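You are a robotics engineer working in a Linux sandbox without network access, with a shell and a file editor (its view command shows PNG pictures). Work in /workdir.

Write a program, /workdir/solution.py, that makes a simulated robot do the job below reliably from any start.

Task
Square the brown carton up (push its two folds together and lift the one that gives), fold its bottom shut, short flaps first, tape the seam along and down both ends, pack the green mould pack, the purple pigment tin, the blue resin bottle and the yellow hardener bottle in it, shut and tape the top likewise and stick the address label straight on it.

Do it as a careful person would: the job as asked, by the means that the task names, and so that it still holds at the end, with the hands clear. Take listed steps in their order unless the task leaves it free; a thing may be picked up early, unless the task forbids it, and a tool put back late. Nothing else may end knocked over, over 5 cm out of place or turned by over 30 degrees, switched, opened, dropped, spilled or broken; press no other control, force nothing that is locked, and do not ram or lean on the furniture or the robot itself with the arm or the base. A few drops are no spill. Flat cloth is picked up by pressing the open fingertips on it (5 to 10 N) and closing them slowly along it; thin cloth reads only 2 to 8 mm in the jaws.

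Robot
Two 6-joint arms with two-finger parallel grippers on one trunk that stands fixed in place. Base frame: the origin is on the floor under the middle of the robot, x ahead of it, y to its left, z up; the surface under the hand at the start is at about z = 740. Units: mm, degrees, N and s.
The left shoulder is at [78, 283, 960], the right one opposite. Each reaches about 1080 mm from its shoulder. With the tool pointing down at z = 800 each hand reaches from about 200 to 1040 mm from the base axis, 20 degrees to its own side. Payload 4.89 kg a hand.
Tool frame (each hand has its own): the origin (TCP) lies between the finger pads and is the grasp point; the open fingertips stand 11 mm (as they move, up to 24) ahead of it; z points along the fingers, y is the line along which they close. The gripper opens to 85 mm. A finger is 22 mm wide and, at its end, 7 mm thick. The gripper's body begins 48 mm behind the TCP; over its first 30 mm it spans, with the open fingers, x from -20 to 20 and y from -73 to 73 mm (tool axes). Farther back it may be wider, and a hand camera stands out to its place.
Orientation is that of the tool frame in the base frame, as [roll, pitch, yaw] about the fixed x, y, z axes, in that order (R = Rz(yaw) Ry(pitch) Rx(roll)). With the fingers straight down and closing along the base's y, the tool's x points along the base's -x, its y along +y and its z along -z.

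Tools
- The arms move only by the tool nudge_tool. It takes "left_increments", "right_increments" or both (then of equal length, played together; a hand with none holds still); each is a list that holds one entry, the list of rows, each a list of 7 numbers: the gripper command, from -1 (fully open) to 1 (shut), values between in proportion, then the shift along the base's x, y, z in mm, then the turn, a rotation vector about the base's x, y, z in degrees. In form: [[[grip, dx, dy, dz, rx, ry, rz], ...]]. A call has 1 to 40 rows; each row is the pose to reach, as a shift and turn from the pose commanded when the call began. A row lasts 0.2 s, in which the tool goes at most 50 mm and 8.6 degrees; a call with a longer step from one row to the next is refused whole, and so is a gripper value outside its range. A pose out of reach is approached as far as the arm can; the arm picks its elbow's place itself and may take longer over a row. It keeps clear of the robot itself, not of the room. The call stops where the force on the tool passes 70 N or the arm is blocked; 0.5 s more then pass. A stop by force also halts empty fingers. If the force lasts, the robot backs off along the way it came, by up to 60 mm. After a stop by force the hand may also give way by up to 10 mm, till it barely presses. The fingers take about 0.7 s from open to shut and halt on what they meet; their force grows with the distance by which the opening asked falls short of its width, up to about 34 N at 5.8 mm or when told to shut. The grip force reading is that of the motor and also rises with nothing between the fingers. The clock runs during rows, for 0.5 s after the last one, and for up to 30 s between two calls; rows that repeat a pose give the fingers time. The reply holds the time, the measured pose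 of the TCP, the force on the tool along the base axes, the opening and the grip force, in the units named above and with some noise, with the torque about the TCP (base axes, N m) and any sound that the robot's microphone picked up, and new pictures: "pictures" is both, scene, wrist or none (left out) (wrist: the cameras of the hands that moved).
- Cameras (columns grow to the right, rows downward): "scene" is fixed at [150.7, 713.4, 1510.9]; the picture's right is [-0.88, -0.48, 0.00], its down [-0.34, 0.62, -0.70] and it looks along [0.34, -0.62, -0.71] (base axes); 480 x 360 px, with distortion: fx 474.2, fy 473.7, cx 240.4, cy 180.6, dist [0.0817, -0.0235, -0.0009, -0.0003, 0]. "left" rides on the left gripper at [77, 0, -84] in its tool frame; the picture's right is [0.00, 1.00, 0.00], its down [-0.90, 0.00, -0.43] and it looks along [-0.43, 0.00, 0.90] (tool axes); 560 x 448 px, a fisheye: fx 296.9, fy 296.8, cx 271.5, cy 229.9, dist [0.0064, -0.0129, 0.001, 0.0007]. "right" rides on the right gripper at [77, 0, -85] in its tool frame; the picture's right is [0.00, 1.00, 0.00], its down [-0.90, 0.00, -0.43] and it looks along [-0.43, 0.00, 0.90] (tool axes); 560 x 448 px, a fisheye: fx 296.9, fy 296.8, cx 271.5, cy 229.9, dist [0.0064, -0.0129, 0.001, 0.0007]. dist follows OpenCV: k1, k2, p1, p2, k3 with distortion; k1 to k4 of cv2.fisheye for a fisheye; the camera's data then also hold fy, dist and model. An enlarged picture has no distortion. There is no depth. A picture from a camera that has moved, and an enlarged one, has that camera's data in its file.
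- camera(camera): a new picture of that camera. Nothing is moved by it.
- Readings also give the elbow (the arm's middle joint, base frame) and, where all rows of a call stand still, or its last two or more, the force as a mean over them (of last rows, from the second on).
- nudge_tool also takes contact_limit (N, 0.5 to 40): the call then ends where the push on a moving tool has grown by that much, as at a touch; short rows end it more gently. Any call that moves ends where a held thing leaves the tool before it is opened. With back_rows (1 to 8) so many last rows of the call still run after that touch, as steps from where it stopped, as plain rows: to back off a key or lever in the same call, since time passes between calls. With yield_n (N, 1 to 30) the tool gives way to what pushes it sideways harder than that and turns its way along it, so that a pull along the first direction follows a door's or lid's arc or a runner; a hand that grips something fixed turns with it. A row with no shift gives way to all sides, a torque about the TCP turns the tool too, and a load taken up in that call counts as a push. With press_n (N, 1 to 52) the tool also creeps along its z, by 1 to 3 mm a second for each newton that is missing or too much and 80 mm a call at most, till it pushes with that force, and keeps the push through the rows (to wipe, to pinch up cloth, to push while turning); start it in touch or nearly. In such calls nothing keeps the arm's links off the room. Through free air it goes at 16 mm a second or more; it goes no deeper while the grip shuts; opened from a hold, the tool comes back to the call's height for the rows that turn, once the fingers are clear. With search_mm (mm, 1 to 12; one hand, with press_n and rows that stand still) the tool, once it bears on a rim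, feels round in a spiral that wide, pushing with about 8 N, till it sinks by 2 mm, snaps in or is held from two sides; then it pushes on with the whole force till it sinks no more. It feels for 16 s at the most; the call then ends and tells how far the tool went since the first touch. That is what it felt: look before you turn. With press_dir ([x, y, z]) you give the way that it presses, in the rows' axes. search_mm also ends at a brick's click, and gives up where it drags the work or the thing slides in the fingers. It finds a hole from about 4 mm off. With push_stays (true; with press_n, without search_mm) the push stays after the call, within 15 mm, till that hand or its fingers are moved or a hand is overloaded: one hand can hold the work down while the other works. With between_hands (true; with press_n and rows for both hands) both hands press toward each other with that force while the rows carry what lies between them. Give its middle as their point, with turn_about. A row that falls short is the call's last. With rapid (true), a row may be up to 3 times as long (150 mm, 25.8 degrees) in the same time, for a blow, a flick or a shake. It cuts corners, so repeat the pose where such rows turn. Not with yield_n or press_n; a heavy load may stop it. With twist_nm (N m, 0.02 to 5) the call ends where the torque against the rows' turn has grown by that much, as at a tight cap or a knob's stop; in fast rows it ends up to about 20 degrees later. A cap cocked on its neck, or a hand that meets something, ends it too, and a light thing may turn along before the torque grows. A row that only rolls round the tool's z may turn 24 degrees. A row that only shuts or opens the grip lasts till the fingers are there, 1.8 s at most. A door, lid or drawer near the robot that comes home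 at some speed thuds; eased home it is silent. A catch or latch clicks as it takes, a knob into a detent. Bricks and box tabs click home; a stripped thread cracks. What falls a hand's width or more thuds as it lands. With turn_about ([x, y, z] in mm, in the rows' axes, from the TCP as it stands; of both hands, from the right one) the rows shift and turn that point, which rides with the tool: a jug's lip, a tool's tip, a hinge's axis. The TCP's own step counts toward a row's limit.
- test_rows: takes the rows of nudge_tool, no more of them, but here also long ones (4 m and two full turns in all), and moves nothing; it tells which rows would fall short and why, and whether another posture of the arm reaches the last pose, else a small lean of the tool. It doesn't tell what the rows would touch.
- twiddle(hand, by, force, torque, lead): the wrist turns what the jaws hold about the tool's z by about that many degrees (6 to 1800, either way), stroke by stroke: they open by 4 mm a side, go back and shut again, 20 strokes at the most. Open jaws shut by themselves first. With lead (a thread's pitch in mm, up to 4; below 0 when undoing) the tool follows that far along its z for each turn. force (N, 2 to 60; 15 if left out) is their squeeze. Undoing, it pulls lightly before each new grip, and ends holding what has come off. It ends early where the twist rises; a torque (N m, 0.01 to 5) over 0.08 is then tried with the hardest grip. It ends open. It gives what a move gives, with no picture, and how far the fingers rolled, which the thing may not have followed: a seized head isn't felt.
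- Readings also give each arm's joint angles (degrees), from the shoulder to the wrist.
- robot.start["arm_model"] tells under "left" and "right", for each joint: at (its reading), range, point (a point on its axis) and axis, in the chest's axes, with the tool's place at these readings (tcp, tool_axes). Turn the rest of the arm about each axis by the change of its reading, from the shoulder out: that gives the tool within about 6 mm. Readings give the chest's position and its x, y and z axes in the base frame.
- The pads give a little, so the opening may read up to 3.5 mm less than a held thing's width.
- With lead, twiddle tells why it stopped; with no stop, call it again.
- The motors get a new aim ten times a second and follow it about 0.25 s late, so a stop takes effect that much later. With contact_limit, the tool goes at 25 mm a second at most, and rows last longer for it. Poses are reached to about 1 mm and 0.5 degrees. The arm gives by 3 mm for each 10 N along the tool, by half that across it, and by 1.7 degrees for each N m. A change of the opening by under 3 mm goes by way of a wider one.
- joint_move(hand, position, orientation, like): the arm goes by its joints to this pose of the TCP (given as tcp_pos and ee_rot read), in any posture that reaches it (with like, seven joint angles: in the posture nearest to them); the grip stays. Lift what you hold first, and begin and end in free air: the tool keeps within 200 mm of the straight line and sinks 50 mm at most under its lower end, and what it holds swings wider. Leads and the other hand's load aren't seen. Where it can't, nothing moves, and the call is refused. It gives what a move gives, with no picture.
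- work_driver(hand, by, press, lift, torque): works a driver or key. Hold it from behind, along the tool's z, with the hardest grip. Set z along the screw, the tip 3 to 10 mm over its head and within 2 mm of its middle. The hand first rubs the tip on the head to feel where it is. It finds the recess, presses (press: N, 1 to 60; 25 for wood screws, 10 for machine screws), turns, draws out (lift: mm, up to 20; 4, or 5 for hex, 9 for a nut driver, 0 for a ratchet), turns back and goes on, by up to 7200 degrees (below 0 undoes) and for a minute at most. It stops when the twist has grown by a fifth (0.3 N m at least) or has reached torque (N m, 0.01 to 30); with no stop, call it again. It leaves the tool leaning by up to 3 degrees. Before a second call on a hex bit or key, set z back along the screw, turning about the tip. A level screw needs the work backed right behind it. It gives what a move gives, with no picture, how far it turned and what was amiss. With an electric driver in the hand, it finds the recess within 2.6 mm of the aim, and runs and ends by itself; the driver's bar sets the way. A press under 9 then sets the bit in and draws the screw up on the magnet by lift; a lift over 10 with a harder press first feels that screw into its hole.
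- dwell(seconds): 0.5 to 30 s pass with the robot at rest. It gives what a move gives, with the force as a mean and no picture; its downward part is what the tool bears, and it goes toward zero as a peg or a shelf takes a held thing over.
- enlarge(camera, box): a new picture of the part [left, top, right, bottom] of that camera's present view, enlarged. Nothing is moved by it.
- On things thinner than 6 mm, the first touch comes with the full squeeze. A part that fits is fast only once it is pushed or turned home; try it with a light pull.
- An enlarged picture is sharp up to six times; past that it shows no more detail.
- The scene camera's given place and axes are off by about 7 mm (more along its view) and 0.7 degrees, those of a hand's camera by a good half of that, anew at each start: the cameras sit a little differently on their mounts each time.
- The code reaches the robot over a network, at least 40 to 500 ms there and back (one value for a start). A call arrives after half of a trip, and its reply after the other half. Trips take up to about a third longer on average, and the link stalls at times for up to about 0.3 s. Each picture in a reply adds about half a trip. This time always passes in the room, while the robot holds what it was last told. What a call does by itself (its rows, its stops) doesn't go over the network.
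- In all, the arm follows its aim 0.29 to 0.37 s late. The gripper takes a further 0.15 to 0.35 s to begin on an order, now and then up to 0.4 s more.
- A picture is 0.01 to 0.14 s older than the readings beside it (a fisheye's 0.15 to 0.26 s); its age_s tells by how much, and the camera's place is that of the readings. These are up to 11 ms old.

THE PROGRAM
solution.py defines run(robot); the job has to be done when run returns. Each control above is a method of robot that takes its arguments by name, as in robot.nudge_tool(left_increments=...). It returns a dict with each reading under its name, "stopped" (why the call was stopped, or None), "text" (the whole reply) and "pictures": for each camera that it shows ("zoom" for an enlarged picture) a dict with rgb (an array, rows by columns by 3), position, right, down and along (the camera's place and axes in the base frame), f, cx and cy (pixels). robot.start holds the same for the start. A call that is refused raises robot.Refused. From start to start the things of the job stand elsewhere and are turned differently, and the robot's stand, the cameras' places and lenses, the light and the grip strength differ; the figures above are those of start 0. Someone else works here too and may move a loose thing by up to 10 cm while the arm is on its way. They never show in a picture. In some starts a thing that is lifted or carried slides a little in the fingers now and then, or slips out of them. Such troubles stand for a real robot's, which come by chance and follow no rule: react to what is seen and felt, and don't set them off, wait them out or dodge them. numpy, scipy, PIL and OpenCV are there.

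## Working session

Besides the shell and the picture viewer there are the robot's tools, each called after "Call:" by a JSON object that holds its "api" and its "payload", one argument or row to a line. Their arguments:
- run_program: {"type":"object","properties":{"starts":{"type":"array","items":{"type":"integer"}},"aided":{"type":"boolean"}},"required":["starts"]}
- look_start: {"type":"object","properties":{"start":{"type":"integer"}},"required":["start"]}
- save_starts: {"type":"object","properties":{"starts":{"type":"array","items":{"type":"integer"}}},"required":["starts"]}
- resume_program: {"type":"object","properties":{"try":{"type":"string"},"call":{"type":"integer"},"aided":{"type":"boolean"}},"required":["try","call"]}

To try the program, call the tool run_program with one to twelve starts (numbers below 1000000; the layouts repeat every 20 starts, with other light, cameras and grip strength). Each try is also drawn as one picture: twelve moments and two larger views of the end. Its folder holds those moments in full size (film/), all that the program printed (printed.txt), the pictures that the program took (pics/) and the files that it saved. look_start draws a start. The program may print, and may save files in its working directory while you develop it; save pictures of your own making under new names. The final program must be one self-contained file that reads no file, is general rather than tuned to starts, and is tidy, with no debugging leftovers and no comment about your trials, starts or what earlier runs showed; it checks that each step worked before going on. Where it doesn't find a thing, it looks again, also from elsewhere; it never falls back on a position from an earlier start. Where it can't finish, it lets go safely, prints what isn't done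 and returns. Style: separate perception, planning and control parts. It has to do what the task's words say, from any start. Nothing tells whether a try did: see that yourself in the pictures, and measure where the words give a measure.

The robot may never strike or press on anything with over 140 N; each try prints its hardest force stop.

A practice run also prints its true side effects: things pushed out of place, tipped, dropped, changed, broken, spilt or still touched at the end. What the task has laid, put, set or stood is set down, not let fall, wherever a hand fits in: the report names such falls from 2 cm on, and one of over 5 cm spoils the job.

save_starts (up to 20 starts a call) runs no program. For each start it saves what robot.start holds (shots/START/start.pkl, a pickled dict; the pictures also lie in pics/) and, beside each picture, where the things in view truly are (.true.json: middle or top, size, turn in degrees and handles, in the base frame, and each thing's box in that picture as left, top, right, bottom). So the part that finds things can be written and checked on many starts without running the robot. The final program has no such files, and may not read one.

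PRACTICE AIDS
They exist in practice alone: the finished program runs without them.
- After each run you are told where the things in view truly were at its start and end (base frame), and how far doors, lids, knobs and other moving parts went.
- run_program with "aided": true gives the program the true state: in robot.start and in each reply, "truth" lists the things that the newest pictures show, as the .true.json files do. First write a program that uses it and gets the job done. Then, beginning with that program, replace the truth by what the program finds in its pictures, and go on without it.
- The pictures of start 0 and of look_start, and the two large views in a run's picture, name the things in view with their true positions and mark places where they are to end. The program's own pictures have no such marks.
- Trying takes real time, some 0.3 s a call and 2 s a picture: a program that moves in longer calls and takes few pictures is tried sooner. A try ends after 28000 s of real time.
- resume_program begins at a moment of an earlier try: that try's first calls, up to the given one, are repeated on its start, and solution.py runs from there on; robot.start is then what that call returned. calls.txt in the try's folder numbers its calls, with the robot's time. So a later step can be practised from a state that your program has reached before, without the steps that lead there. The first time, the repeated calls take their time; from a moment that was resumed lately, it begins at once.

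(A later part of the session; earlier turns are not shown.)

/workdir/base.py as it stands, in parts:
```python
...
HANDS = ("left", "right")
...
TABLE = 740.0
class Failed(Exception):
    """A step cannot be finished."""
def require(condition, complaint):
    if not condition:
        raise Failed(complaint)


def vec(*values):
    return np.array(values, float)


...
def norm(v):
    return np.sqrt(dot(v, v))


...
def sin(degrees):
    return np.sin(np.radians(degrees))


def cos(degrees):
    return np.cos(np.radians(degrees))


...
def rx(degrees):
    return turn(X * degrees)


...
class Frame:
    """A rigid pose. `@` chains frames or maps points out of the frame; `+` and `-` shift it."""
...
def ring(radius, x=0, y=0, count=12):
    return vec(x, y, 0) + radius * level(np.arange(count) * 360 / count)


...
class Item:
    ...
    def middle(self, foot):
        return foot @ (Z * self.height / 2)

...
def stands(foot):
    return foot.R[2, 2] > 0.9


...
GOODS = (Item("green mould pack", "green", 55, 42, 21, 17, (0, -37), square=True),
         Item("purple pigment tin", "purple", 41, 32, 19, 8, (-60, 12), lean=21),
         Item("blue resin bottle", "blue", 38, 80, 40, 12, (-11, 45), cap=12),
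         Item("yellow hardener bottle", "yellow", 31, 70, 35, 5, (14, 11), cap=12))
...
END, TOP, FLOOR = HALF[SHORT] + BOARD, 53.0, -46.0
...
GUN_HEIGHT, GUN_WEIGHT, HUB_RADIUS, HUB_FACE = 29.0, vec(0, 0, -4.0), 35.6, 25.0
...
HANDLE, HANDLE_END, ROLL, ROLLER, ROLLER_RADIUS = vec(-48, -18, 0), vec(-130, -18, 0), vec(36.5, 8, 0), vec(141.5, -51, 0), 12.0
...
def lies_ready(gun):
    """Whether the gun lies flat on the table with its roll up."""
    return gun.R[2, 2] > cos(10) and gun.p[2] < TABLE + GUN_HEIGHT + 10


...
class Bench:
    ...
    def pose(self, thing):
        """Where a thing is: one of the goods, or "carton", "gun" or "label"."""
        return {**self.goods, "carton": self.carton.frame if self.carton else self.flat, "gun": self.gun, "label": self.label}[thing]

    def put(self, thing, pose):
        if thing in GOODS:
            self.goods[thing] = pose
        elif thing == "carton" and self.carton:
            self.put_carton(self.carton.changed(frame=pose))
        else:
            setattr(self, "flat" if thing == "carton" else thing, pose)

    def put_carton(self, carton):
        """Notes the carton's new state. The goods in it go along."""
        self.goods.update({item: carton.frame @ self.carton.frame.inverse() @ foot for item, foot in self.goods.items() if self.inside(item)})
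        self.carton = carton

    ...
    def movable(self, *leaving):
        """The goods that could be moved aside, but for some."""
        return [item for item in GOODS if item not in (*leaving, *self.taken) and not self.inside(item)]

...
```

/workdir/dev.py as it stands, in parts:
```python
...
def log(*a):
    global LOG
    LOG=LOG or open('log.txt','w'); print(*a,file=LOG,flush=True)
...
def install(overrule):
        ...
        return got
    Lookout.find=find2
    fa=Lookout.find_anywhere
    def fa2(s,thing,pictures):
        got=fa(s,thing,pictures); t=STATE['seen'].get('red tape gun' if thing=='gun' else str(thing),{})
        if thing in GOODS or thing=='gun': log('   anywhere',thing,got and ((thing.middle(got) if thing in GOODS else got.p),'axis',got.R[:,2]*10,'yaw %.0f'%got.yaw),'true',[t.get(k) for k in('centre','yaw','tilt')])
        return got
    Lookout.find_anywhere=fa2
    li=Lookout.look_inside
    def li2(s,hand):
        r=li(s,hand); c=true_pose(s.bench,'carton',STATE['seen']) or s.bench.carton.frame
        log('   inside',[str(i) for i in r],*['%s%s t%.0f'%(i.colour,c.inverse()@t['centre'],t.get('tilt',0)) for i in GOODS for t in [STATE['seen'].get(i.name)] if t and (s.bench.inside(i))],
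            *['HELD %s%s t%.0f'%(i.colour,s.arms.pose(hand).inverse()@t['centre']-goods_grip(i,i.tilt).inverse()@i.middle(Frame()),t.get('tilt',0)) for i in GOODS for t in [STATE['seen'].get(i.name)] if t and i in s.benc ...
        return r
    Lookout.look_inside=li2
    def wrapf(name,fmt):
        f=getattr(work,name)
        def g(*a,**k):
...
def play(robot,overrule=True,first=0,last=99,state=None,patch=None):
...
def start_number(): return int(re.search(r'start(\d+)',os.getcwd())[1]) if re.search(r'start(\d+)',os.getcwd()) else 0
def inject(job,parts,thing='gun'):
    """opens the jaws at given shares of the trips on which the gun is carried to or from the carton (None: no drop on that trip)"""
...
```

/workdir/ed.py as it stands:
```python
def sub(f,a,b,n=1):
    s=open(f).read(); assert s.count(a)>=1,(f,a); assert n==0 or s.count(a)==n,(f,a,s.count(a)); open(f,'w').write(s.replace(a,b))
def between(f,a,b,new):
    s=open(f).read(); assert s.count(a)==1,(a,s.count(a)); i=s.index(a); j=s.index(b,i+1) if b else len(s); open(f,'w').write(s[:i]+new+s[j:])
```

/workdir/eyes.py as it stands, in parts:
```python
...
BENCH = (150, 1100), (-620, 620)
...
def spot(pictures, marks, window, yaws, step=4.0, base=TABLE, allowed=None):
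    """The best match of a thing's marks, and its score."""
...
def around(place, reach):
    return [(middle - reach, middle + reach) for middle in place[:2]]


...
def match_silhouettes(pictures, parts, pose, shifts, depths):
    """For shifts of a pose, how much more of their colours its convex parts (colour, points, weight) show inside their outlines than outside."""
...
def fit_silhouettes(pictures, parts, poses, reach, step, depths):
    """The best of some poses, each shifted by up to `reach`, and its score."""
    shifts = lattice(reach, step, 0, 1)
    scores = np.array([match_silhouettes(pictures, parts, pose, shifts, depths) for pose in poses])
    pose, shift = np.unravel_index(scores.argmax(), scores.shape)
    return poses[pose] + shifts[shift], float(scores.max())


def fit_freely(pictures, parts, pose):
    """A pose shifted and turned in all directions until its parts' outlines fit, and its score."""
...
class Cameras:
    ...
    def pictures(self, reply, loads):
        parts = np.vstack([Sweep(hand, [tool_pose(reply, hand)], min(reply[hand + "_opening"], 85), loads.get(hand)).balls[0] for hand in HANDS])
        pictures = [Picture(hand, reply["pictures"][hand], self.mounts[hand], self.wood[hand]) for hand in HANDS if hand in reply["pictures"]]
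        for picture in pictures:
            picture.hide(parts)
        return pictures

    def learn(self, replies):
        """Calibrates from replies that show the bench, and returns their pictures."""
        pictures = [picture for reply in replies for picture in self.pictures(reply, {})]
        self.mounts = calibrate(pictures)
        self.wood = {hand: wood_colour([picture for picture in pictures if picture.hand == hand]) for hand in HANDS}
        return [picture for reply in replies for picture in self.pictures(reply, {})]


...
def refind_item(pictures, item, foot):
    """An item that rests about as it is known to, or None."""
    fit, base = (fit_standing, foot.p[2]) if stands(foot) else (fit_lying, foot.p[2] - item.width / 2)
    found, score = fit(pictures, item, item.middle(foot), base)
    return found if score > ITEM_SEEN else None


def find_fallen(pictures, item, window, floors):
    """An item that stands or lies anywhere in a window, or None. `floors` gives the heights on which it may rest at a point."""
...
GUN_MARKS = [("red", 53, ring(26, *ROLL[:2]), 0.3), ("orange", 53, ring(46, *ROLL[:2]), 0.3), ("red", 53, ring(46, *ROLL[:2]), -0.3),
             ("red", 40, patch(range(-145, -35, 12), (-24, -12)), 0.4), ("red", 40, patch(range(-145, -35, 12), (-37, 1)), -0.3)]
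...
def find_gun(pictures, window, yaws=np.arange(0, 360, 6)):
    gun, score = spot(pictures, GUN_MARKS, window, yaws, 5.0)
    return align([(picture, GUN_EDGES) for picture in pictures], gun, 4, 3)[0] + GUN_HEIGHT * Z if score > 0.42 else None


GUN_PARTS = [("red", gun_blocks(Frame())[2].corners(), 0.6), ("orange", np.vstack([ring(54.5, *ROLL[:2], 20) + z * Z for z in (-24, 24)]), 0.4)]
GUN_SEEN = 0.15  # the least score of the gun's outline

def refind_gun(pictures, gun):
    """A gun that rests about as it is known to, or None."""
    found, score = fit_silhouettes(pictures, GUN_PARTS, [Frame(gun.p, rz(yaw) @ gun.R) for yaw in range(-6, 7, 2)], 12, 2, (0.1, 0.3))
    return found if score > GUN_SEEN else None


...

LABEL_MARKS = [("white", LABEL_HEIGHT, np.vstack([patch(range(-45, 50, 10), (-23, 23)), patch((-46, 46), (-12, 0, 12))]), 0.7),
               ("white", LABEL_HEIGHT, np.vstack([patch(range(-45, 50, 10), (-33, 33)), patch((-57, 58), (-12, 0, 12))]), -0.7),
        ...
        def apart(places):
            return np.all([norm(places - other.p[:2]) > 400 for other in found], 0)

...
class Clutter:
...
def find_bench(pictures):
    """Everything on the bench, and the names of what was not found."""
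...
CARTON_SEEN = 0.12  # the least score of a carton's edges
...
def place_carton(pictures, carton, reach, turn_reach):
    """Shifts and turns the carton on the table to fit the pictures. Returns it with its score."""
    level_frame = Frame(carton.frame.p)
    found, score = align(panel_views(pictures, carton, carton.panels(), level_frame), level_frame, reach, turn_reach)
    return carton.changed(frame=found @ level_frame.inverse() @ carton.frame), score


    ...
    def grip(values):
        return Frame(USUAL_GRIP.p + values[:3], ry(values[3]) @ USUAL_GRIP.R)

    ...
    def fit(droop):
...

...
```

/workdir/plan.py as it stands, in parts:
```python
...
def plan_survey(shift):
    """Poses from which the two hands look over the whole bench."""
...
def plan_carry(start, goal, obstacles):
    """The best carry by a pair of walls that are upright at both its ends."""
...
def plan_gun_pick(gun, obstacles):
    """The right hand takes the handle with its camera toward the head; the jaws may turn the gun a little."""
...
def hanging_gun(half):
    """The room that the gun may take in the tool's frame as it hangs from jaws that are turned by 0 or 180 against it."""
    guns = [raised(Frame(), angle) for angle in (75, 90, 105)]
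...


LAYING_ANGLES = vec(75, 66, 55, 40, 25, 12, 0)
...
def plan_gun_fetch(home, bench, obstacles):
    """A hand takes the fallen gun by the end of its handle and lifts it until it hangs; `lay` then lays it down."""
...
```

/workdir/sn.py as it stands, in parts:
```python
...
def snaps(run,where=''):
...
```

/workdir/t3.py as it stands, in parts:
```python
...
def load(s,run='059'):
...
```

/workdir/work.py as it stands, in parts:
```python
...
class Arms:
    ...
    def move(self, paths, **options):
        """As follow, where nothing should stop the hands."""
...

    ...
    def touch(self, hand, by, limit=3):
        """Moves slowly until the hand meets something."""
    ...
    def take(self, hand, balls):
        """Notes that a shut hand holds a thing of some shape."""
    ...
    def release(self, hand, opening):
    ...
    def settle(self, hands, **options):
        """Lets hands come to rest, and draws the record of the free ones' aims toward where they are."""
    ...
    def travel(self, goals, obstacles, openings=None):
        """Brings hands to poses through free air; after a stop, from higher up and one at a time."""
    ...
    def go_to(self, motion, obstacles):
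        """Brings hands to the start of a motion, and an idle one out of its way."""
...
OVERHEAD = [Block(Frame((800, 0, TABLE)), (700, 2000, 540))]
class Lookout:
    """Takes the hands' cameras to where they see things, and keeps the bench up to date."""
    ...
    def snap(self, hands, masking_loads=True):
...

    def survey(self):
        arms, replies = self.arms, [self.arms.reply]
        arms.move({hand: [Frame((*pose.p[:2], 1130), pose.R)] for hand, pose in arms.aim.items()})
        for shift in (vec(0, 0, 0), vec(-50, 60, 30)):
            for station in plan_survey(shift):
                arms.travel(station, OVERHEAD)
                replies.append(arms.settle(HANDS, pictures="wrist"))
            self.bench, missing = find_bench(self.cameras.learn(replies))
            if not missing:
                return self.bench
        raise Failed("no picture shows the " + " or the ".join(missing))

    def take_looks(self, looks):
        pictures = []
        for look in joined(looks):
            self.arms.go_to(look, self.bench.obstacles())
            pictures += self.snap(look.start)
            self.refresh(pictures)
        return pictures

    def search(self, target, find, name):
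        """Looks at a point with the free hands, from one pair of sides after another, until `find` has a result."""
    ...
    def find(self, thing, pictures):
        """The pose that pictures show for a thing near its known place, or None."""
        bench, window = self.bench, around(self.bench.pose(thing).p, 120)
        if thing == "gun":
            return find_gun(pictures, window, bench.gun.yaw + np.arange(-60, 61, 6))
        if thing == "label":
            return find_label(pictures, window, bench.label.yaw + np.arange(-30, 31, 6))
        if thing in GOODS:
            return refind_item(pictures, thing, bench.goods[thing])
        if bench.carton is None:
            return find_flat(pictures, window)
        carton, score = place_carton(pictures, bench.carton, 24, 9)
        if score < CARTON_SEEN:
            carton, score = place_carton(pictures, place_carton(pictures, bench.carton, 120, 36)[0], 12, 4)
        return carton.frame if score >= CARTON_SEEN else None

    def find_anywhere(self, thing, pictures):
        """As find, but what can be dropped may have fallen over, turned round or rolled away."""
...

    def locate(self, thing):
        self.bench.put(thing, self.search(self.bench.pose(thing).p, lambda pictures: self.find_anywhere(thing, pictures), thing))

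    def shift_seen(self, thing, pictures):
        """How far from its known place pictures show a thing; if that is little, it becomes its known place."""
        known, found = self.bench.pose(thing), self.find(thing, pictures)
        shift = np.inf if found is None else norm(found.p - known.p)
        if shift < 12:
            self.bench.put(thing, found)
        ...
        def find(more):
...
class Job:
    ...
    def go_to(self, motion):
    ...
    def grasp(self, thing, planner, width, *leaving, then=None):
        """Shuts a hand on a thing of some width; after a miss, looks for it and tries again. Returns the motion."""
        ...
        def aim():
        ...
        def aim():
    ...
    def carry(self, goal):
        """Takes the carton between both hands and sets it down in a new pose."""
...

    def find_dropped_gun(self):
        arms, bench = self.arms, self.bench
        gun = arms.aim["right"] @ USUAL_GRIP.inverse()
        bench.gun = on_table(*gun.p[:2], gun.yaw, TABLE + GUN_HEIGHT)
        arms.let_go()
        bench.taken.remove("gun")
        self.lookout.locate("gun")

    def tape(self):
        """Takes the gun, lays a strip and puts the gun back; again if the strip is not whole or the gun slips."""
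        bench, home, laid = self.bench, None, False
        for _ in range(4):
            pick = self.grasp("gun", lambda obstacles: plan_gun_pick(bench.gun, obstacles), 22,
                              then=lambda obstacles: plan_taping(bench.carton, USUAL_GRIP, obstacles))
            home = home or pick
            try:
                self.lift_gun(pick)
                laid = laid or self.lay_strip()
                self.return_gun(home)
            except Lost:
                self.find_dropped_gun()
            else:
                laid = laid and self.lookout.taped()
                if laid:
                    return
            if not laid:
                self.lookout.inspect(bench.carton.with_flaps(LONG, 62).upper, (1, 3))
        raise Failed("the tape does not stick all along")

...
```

```bash
cd /workdir && sed -i '513,700s/\braised(/tipped(/g' plan.py && grep -n "raised(\|tipped(" plan.py && cat > t6.py <<'EOF'
from t3 import *
def cands(pics,window):
    out=[]
    for half in (0,180):
        marks = [(colour, height, points @ rx(half), weight) for colour, height, points, weight in GUN_MARKS[3:]]
        marks.append(("orange", 45, ring(46, *ROLL[:2], 16)[:9] @ rx(half), 0.4))
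        rough = spot(pics, marks, window, np.arange(0, 360, 6), 5.0, TABLE)[0]
        out.append(fit_freely(pics, GUN_PARTS, rough @ Frame(GUN_HEIGHT * Z, rx(half))))
    g=find_gun(pics,window); s=g and match_silhouettes(pics,GUN_PARTS,g,np.zeros((1,3)),(0.08,0.25))[0]
    return out,g,s
def show(tag,pics,t):
    (a,b),g,s=cands(pics,around(t['centre'],200)); h=vec(*t['handles'][0]) if 'handles' in t else None
    f=lambda x:'%s t%.0f'%((x@(-94,-18,0)-h).round(),np.degrees(np.arccos(x.R[2,2])))
    print(tag,'true tilt',t.get('tilt'),'| up %.2f'%a[1],f(a[0]),'| down %.2f'%b[1],f(b[0]),'| ready',g and '%.2f %s'%(s,f(g)))
for s in D:
    pics,T,b=load(s); t=T['red tape gun']; show(f'{s} all',pics,t)
    for k in range(0,12,2): show(f'   {k}',pics[k:k+2],t)
EOF
OMP_NUM_THREADS=1 python3 t6.py
```

```text
423:    def raised(stage, up, out):
429:    return Motion({hand: opening for hand in HANDS}, above=raised(beside, 70, 0 if short else 40), beside=beside,
431:                  back=poses(np.linspace(last, rest, 7)[1:]), away=raised(poses([rest]), 100, 40 if short else 70))
513:def tipped(gun, angle):
521:    return [Frame(tipped(gun, angle) @ HANDLE, grip.R) for angle in angles]
549:    guns = [tipped(Frame(), angle) for angle in (75, 90, 105)]
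559:        guns = [tipped(place, angle) + 0.4 * angle * place.R[:, 0] for angle in LAYING_ANGLES]
566:        swung = [tipped(place, angle) for angle in (90, 105)]
120 all true tilt 0 | up 0.42 [-1. -2.  9.] t6 | down 0.31 [0. 2. 1.] t178 | ready 0.39 [0. 1. 0.] t0
   0 true tilt 0 | up 0.57 [ 3. -1. -2.] t12 | down 0.35 [-1. -3.  5.] t173 | ready 0.47 [-0. -1.  0.] t0
   2 true tilt 0 | up 0.49 [ 5.  1. 10.] t15 | down 0.28 [16. 12. 48.] t158 | ready 0.37 [-1. -2.  0.] t0
   4 true tilt 0 | up 0.54 [ 8. -2. 12.] t19 | down 0.35 [ 5.  8. 10.] t168 | ready 0.38 [1. 2. 0.] t0
   6 true tilt 0 | up 0.52 [ 1.  5. -8.] t20 | down 0.37 [ -5. -14.  17.] t173 | ready 0.36 [ -5. -14.   0.] t0
   8 true tilt 0 | up 0.21 [ 2.  2. -9.] t14 | down 0.10 [ -1. -57.   7.] t160 | ready None
   10 true tilt 0 | up 0.23 [62. 66. 32.] t10 | down 0.22 [ 119. -181.   50.] t176 | ready None
122 all true tilt 175 | up 0.15 [ 182. -166.   11.] t31 | down 0.42 [ 2.  1. -6.] t172 | ready None
   0 true tilt 175 | up 0.15 [ 146. -210.   16.] t14 | down 0.47 [ 5.  1. -6.] t160 | ready None
   2 true tilt 175 | up 0.15 [ 185. -162.    9.] t8 | down 0.34 [-8. 10. 35.] t173 | ready None
   4 true tilt 175 | up 0.14 [  33. -126.   20.] t8 | down 0.38 [2. 0. 7.] t178 | ready None
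   6 true tilt 175 | up 0.16 [ 182. -159.    6.] t10 | down 0.46 [ 2. -0. -1.] t174 | ready None
   8 true tilt 175 | up 0.21 [ 11. -94.  30.] t14 | down 0.41 [ 4.  3. -5.] t157 | ready None
   10 true tilt 175 | up 0.12 [ 177. -192.   -5.] t4 | down 0.36 [-14.  -4.  24.] t162 | ready NoneTraceback (most recent call last):
  File "/workdir/t6.py", line 16, in <module>
    pics,T,b=load(s); t=T['red tape gun']; show(f'{s} all',pics,t)
                        ~^^^^^^^^^^^^^^^^
KeyError: 'red tape gun'
```

```bash
cd /workdir && python3 - <<'EOF'
s=open('t6.py').read()
s=s[:s.index('for s in D:')]+'''for s in (123,127):
    pics,T,b=load(s); t=T.get('red tape gun') or dict(centre=(650,-30,770),handles=[(0,0,0)]); show(f'{s} all',pics,t)
for run in '051_start40 051_start44 051_start45 052_start50 052_start53 054_start57 054_start58 054_start60 059_start104 059_start109'.split():
    ns=[n for r,n in snaps(run,'survey')][:6]; cam=snap(run,[n for r,n in snaps(run)][9])['cameras']; pics=[];T={}
    for n in ns:
        S=snap(run,n); pics+=cam.pictures(S['reply'],{}); T.update(S['T'])
    show(run,pics,T['red tape gun'])
'''
open('t6.py','w').write(s)
EOF
OMP_NUM_THREADS=1 python3 t6.py
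```

```text
123 all true tilt None | up 0.12 [662. 103. 771.] t5 | down 0.30 [ 573. -132.  755.] t170 | ready None
127 all true tilt 0 | up 0.59 [-1. -2. -8.] t5 | down 0.39 [10. -3. -4.] t177 | ready 0.52 [-1. -0.  0.] t0
051_start40 true tilt 0 | up 0.53 [ 2. -1.  7.] t2 | down 0.38 [-0. 12. -6.] t174 | ready 0.50 [-0.  1.  0.] t0
051_start44 true tilt 0 | up 0.53 [-1.  1.  7.] t2 | down 0.38 [-1. 11.  1.] t170 | ready 0.48 [-1.  2.  0.] t0
051_start45 true tilt 0 | up 0.62 [ 1.  1. -6.] t4 | down 0.41 [ 3. 11. -8.] t150 | ready 0.57 [-1.  0.  0.] t0
052_start50 true tilt 0 | up 0.53 [-1.  3.  1.] t4 | down 0.39 [-1.  8. -6.] t177 | ready 0.52 [-1.  1.  0.] t0
052_start53 true tilt 0 | up 0.58 [ 2.  5. -9.] t7 | down 0.36 [ 2. 12. -9.] t164 | ready 0.51 [-1.  2.  0.] t0
054_start57 true tilt 0 | up 0.55 [-0.  1. -9.] t5 | down 0.39 [-1.  9.  1.] t169 | ready 0.52 [-2.  1.  0.] t0
054_start58 true tilt 0 | up 0.60 [ 2.  1. -6.] t4 | down 0.41 [-0.  8. -6.] t170 | ready 0.57 [-0. -1.  0.] t0
054_start60 true tilt 0 | up 0.55 [-0. -2.  6.] t4 | down 0.41 [-1. 12. -5.] t178 | ready 0.53 [-0.  0.  0.] t0
059_start104 true tilt 0 | up 0.54 [-1.  2.  6.] t4 | down 0.40 [-2. 12.  0.] t179 | ready 0.50 [-1.  1.  0.] t0
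059_start109 true tilt 0 | up 0.53 [1. 0. 5.] t4 | down 0.39 [-2. 12. -0.] t178 | ready 0.50 [-0.  1.  0.] t0
```

```bash
cd /workdir && cat > e1.py <<'EOF'
from ed import *
between('eyes.py','def refind_gun(pictures, gun):','LABEL_MARKS =','''def shows_gun(pictures, gun):
    """Whether the gun's outline is about where it is known to be."""
    found, score = fit_silhouettes(pictures, GUN_PARTS, [gun], 18, 2, (0.1, 0.3))
    return score > GUN_SEEN and norm(found.p - gun.p) < 10


def find_fallen_gun(pictures, floors):
    """A gun that lies anywhere and either way up, on or a little above one of some heights, or None."""
    fits = []
    for base, half in itertools.product(floors, (0, 180)):
        marks = [(colour, height, points @ rx(half), weight) for colour, height, points, weight in GUN_MARKS[3:]]
        marks.append(("orange", 45, ring(46, *ROLL[:2], 16)[:9] @ rx(half), 0.4))
        rough = spot(pictures, marks, BENCH, np.arange(0, 360, 6), 5.0, base)[0]
        fits.append(fit_freely(pictures, GUN_PARTS, rough @ Frame(GUN_HEIGHT * Z, rx(half))))
    gun, score = max(fits, key=lambda fit: fit[1])
    ready = find_gun(pictures, around(gun.p, 20))
    if ready and fit_silhouettes(pictures, GUN_PARTS, [ready], 0, 1, (0.08, 0.25))[1] > 0.8 * score:
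        return ready
    return gun if score > GUN_SEEN else None


''')
sub('base.py','return gun.R[2, 2] > cos(10) and gun.p[2] < TABLE + GUN_HEIGHT + 10','return gun.R[2, 2] > cos(1) and abs(gun.p[2] - TABLE - GUN_HEIGHT) < 1')
between('work.py','    def survey(self):','    def take_looks(','''    def tours(self):
        """Replies with pictures of the whole bench: from one round of viewpoints and, if asked again, from another as well."""
        arms, replies = self.arms, []
        for shift in (vec(0, 0, 0), vec(-50, 60, 30)):
            for station in plan_survey(shift):
                arms.travel(station, OVERHEAD)
                replies.append(arms.settle(HANDS, pictures="wrist"))
            yield replies

    def survey(self):
        arms, first = self.arms, self.arms.reply
        arms.move({hand: [Frame((*pose.p[:2], 1130), pose.R)] for hand, pose in arms.aim.items()})
        for replies in self.tours():
            self.bench, missing = find_bench(self.cameras.learn([first, *replies]))
            if not missing:
                return self.bench
        raise Failed("no picture shows the " + " or the ".join(missing))

    def take_stock(self):
        """Finds the gun anew however it lies, and with it the carton and the goods, which it may have struck."""
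        bench = self.bench
        self.arms.rise(HANDS, 1100)
        for replies in self.tours():
            pictures = [picture for reply in replies for picture in self.cameras.pictures(reply, {})]
            carton, score = place_carton(pictures, place_carton(pictures[::3], bench.carton, 220, 45)[0], 12, 4)
            gun = find_fallen_gun(pictures, (TABLE, carton.frame.p[2] + TOP))
            if gun and score >= CARTON_SEEN:
                break
        else:
            raise Failed("no picture shows where the tape gun fell")
        bench.put_carton(carton)
        bench.gun = gun
        for item in bench.movable():
            foot = bench.goods[item]
            bench.goods[item] = refind_item(pictures, item, foot) or find_fallen(pictures, item, around(foot.p, 280), bench.floors) or foot

''')
sub('work.py','''        if thing == "gun":
            return find_gun(pictures, window, bench.gun.yaw + np.arange(-60, 61, 6))
''','''        if thing == "gun":
            found = lies_ready(bench.gun) and find_gun(pictures, window, bench.gun.yaw + np.arange(-60, 61, 6))
            return found or (bench.gun if shows_gun(pictures, bench.gun) else None)
''')
sub('work.py','''    def locate(self, thing):
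        self.bench.put(thing, self.search(self.bench.pose(thing).p, lambda pictures: self.find_anywhere(thing, pictures), thing))
''','''    def locate(self, thing):
        try:
            self.bench.put(thing, self.search(self.bench.pose(thing).p, lambda pictures: self.find_anywhere(thing, pictures), thing))
        except Failed:
            if thing != "gun":
                raise
            self.take_stock()
''')
between('work.py','    def find_dropped_gun(self):','    def tape(self):','''    def fetch_gun(self, home):
        """Takes the fallen gun by the end of its handle, and lays it ready at or near its home."""
        arms, bench = self.arms, self.bench
        pick = self.grasp("gun", lambda obstacles: plan_gun_fetch(home, bench, obstacles), 22)
        hand, lay = pick.hand, pick.lay
        arms.take(hand, hanging_gun(pick.half))
        bench.taken.add("gun")
        with contextlib.suppress(Lost):
            arms.move(pick["up"], speed=80, hold=5)
            self.go_to(lay)
            arms.move(lay["swing"], speed=100, spin=25, hold=5)
            arms.touch(hand, -70 * Z, 2)
            rise = (arms.aim[hand].p - lay["draw"][hand][0].p) * Z
            arms.move({hand: [pose + rise * sin(angle) for pose, angle in zip(lay["draw"][hand], LAYING_ANGLES)]}, speed=60, hold=2)
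            arms.release(hand, 50)
            arms.move(lay["up"])
        bench.taken.remove("gun")

    def recover_gun(self, home):
        """After the gun's fall, sees to it that it can be taken again and that the carton is back in its place."""
        arms, bench, lookout, carton = self.arms, self.bench, self.lookout, self.bench.carton
        arms.grip("right", 60)
        bench.taken.remove("gun")
        lookout.take_stock()
        for attempt in range(4):
            shift, twist = bench.carton.frame.apart(carton.frame)
            pushed, obstacles = shift > 30 or twist > 10, bench.obstacles("gun", *GOODS)
            if lies_ready(bench.gun) and plan_gun_pick(bench.gun, obstacles).margin > 3 and (attempt or not pushed):
                break
            if plan_gun_fetch(home, bench, obstacles).margin < 0 and lies_ready(bench.gun):
                break
            self.fetch_gun(home)
            lookout.take_stock()
        require(lies_ready(bench.gun), "the fallen tape gun cannot be laid ready")
        if pushed and plan_carry(bench.carton, carton, bench.obstacles("carton", *GOODS)).margin > 3:
            self.carry(carton)

''')
sub('work.py','self.find_dropped_gun()','self.recover_gun(home.gun)')
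EOF
python3 e1.py && grep -n "def find_anywhere" -A 18 work.py
```

```text
277:    def find_anywhere(self, thing, pictures):
278-        """As find, but what can be dropped may have fallen over, turned round or rolled away."""
279-        window = around(self.bench.pose(thing).p, 280)
280-        if thing in GOODS:
281-            return find_fallen(pictures, thing, window, self.bench.floors)
282-        return find_gun(pictures, window) if thing == "gun" else self.find(thing, pictures)
283-
284-    def locate(self, thing):
285-        try:
286-            self.bench.put(thing, self.search(self.bench.pose(thing).p, lambda pictures: self.find_anywhere(thing, pictures), thing))
287-        except Failed:
288-            if thing != "gun":
289-                raise
290-            self.take_stock()
291-
292-    def shift_seen(self, thing, pictures):
293-        """How far from its known place pictures show a thing; if that is little, it becomes its known place."""
294-        known, found = self.bench.pose(thing), self.find(thing, pictures)
295-        shift = np.inf if found is None else norm(found.p - known.p)
```

```bash
cd /workdir && cat > e1.py <<'EOF'
from ed import *
between('work.py','    def find_anywhere(self, thing, pictures):','    def shift_seen(','''    def find_anywhere(self, thing, pictures):
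        """As find, but goods may have fallen over or rolled away."""
        if thing in GOODS:
            return find_fallen(pictures, thing, around(self.bench.pose(thing).p, 280), self.bench.floors)
        return self.find(thing, pictures)

    def locate(self, thing):
        if thing == "gun":
            self.take_stock()
        else:
            self.bench.put(thing, self.search(self.bench.pose(thing).p, lambda pictures: self.find_anywhere(thing, pictures), thing))

''')
sub('work.py','''        bench, home, laid = self.bench, None, False
        for _ in range(4):''','''        bench, home, laid = self.bench, None, False
        for _ in range(5):''')
sub('dev.py',"    li=Lookout.look_inside\n","""    ts=Lookout.take_stock
    def ts2(s):
        ts(s); g=s.bench.gun; t=TR.get('red tape gun',{})
        log('   STOCK gun',g.p,'handle',g@(-94,-18,0),'yaw %.0f tilt %.0f'%(g.yaw,np.degrees(np.arccos(np.clip(g.R[2,2],-1,1)))),'true',[t.get(k) for k in('centre','handles','yaw','tilt')],'carton',s.bench.carton.frame.p,*['%s%s%s'%(i.colour,i.middle(f).round(),'' if stands(f) else 'L') for i,f in s.bench.goods.items()])
    Lookout.take_stock=ts2
    li=Lookout.look_inside
""")
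EOF
python3 e1.py; cat fake.py; cat sol_dev.py; cat lg.sh
```

```text
"""dry run of the control code on a kinematic stand-in.  fake.py N..  (N>=20: layout N%20 with random troubles)"""
import sys,time,pickle; sys.path.insert(0,'/workdir')
import work
from work import *
from tb import true_bench,why
from scipy.spatial.transform import Rotation
W=dict()
class Robot:
    def dwell(s,seconds): s.t+=seconds; return s.last
    class Refused(Exception): pass
    def __init__(s,n):
        s.start=pickle.load(open(f'/workdir/shots/{n}/start.pkl','rb')); s.P={h:tool_pose(s.start,h) for h in HANDS}; s.w={h:85 for h in HANDS}; s.t=0; s.n=0; s.pics=0
    def nudge_tool(s,pictures=None,contact_limit=None,**k):
        s.n+=1; stop=None; job=W['job']; rng=W['rng']; cut=None
        held=[i for i in GOODS if job.bench and i in job.bench.taken and job.arms.loads and len(job.bench.packed)<4]
        if W['fuzz'] and held and not pictures and not contact_limit and W['slips']<3 and rng.random()<.04:
            h=next(iter(job.arms.loads))
            if h+'_increments' in k: cut=rng.integers(len(k[h+'_increments'][0]))+1; stop=f'row {cut} ({h} hand): the held thing left'; W['slips']+=1
        paths={}
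        for key,rows in k.items():
            h=key.split('_')[0]; rows=np.array(rows[0])[:cut]; assert 1<=len(rows)<=40
            prev=np.zeros(7)
            for r in rows:
                assert norm(r[1:4]-prev[1:4])<=50 and Frame(R=turn(r[4:])).apart(Frame(R=turn(prev[4:])))[1]<=8.6; prev=r
            paths[h]=[Frame(s.P[h].p+r[1:4],turn(r[4:])@s.P[h].R) for r in rows]
            s.P[h]=Frame(s.P[h].p+r[1:4],turn(r[4:])@s.P[h].R); s.w[h]=max((1-r[0])*42.5,0); s.pics+=bool(pictures)
        if job.bench and not pictures:
            sw={h:Sweep(h,paths.get(h,[s.P[h]]*len(rows)),max(s.w[h],22*(h in job.arms.loads)),job.arms.loads.get(h) if not contact_limit else None) for h in HANDS}
            worst=dict(ease=min(sw[h].ease().min() for h in paths),arms=arm_gap(*sw.values()),fixed=min(sw[h].gaps(job.bench.fixed).min() for h in paths))
            for name,v in worst.items():
                if v<0 and not (name=='arms' and job.arms.loads.get('right') is HELD_LABEL_BALLS) and not (name=='fixed' and 'label' not in job.bench.taken and job.arms.loads.get('right') is HELD_LABEL_BALLS):
                    import traceback; st=[f for f in traceback.extract_stack() if f.filename.endswith('work.py') and f.name not in('follow','move','shift','grip')]
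                    W['out'].append('!%s%.0f@%s:%d'%(name,v,st[-1].name,st[-1].lineno))
        if cut: drop(held[0],s.P[next(iter(job.arms.loads))].p)
        s.t+=len(rows)*.2+.8
        o={'stopped':stop or ('touch' if contact_limit==3 and len(rows)==6 else None),'text':'','heard':'snap rip','pictures':{}}
        for h in HANDS: o.update({h+'_tcp_pos':s.P[h].p,h+'_ee_rot':Rotation.from_matrix(s.P[h].R).as_euler('xyz',degrees=True),h+'_opening':s.w[h],h+'_grasp_force':30,h+'_ft_force':[0,0,12 if s.w[h]>40 else 0]})
        s.last=o; return o
def drop(item,p):
    b,rng=W['job'].bench,W['rng']; lying=rng.random()<(.15,.3,.6,.6)[GOODS.index(item)] and not item.square
    for spread in range(5,200,2):
        x,y=p[:2]+rng.normal(0,spread,2); z=b.floors(vec(x,y,0))[0]
        f=item.lying(x,y,rng.uniform(0,360),z) if lying else on_table(x,y,rng.uniform(0,90),z)
        ob=b.obstacles(item)+[o.block(g) for o,g in b.goods.items() if o is not item and b.inside(o)]
        if balls_to(item.balls(f),ob)>0 and b.supports(f.p): break
    W['true'][item]=f; W['out'].append('SLIP(%s %s %.0f,%.0f%s)'%(item.colour,'lies' if lying else 'up',x,y,' in'*int(z>TABLE)))
def disturb(thing):
    b,rng=W['job'].bench,W['rng']
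    for _ in range(50):
        f=moved(b.pose(thing),(*(rng.uniform(30,100)*level(np.float64(rng.uniform(0,360))))[:2],0))
        balls=thing.balls(f) if thing in GOODS else carried(f,GUN_BALLS) if thing=='gun' else flat_block(f).balls(4) if not b.carton else b.carton.changed(frame=f).hull().balls(4)
        if balls_to(balls,b.obstacles(thing))>10 and b.supports(balls[:,:3]):
            W['true'][thing]=f; W['out'].append('MOVED(%s %s)'%(str(thing)[:3],(f.p-b.pose(thing).p)[:2].round())); return
def require(c,m):
    if not c and ('room' in m or 'come to stand' in m or 'aside' in m): raise Failed(m)
work.require=require
def bench_of(n):
    try:
        b=pickle.load(open(f'/workdir/v/bench{n}.pkl','rb')); b.goods={it:b.goods[it.name] for it in GOODS}; b.packed=set(); return b
    except FileNotFoundError: return true_bench(n)
g0=Job.grasp; ap=Job.approach
def go(N):
    n=N%20; r=Robot(n); b=bench_of(n); rng=np.random.default_rng(N); out=[]; fuzz=N>=20; W.update(rng=rng,fuzz=fuzz,true={},out=out,slips=0,moves=0)
    def survey(s): s.bench=b; s.arms.move({h:[p] for h,p in plan_survey(vec(0,0,0))[-1].items()}); return b
    def find(s,t,p): return None if t=='label' and s.arms.loads else W['true'].get(t) or s.bench.pose(t)
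    def anywhere(s,t,p): return W['true'].pop(t,None) or s.bench.pose(t)
    Lookout.survey=survey; Lookout.refresh=lambda s,p:None; Lookout.find_anywhere=anywhere; Lookout.find=find; Lookout.snap=lambda s,h,**k:(s.arms.settle(h,pictures='wrist'),[None])[1]
    work.find_skew=lambda p,c,r:(c.changed(frame=moved(c.frame,rng.normal(0,1,3)*(3,3,1.5)*fuzz)),1); work.find_flaps=lambda p,c,w:c; work.place_carton=lambda p,c,*a:(c,1); work.find_tape=lambda p,c:[1,1,1]
    grip=Frame(USUAL_GRIP.p+rng.normal(0,1,3),leaning(-rng.uniform(32,39))) if fuzz else USUAL_GRIP
    work.find_held_label=lambda *a:Frame(); work.find_grip=lambda *a:grip; work.find_stuck_label=lambda p,pl:pl
    Arms.width=lambda s,h:s.want if s.reply[h+'_opening']<(20 if s.want==22 and h=='right' else 1) else s.reply[h+'_opening']
    def grasp(s,t,p,w,*l,**k):
        def p2(ob): s.arms.want=w; return p(ob)
        before=s.arms.want; s.arms.want=w; W.setdefault('stack',[]).append(w); m=g0(s,t,p2,w,*l,**k); W['stack'].pop(); return m
    Job.grasp=grasp; Arms.want=85; Job.start_opening=lambda s,m:([s.arms.move(m[k]) for k in('down','squeeze','open')],6)[1]
    Roller.bear=lambda s,st,t:s.roll([st],3)
    Arms.press=lambda *a:None
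    Arms.touch=lambda s,h,by,l=3:s.shift(h,unit(by)*8)
    job=W['job']=Job(r); t=time.time()
    def shift(*a):
        g=plan_shift(*a); out.append('SHIFT%s'%(g and (g.frame.p-b.carton.frame.p)[:2].round())); return g
    work.plan_shift=shift
    def approach(s,thing,planner,*a,**k):
        if fuzz and W['moves']<2 and rng.random()<(.25 if thing in GOODS else .2 if thing=='gun' or not b.carton else 0) and thing!='label' and not (thing in GOODS and b.inside(thing)): W['moves']+=1; disturb(thing)
        try: m=ap(s,thing,planner,*a,**k)
        except Failed:
            m=planner(s.bench.obstacles(thing,*b.movable())); print('   ',thing,s.bench.pose(thing).p,[why(x,s.bench.obstacles(thing,*b.movable())) for x in (m if isinstance(m,list) else [m]) if x.margin<8]); raise
        out.append('%s%.0f'%(str(thing)[:2],m.margin)); s.arms.want=thing.width if thing in GOODS else 22 if thing=='gun' else s.arms.want
        return m
    Job.approach=approach
    try:
        for name,step in job.steps(): step(); out.append('|')
    except Failed as e:
        import traceback; out.append('FAILED %s: %s %s'%(name,e,[f.name+':%d'%f.lineno for f in traceback.extract_tb(e.__traceback__)][1:]))
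    print(N,*['%.0f,%.0f,%.0f'%(*p.p[:2],p.yaw) for p in (job.bottom_spot,job.top_spot) if p],'sim %.0f calls %d cpu %.0f'%(r.t,r.n,time.time()-t),' '.join(out),flush=True); return job
if __name__=='__main__':
    for n in sys.argv[1:]: go(int(n))
import sys; sys.path.insert(0,'/workdir')
import dev
def run(robot): dev.play(robot,overrule=False)
#!/bin/bash
# lg.sh RUN FROM TO : compact log between two call numbers
awk -v a=$2 -v b=$3 '/^[0-9]+ t/{n=$1} n>=a&&n<=b' runs/$1/log.txt | grep -v "travel:\|snap.settle\|   truth $\|^  File\|^    [a-z~^]" | sed -E 's/^([0-9]+ t[0-9]+) ([a-z_]+\.)*([a-z_]+\.[a-z_]+:[0-9]+)/\1 \3/; s/stopped in row ([0-9]+) \((.)[a-z]+ hand\): the (.{12}).{0,34}/\1\2 \3/; s/ +/ /g; s/\[ /[/g; s/ ..tofl=-?0//g; s/ ..bofl=-?0//g' | cut -c1-${4:-170}
```

```bash
cd /workdir && cat > sol_drop.py <<'EOF'
import sys; sys.path.insert(0,'/workdir')
import dev
from dev import *
DROPS={120:[.3],122:[.55],123:[.8],127:[1.0]}
def patch(job): inject(job,DROPS[start_number()])
def run(robot): dev.play(robot,overrule=False,last=5,patch=patch)
EOF
OMP_NUM_THREADS=1 timeout 300 python3 fake.py 3 | cut -c1-400; cp sol_drop.py solution.py
```

```text
3 515,5,0 515,30,0 sim 761 calls 357 cpu 5 pu21 | ca30 ca21 | ca21 ca24 | ca21 ca45 | gu18 ca21 | ca23 ca19 | ca45 | gr29 | pu22 | bl10 | ye30 | ca26 ca45 | gu45 ca23 | la26 ca23 ca45 |
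```

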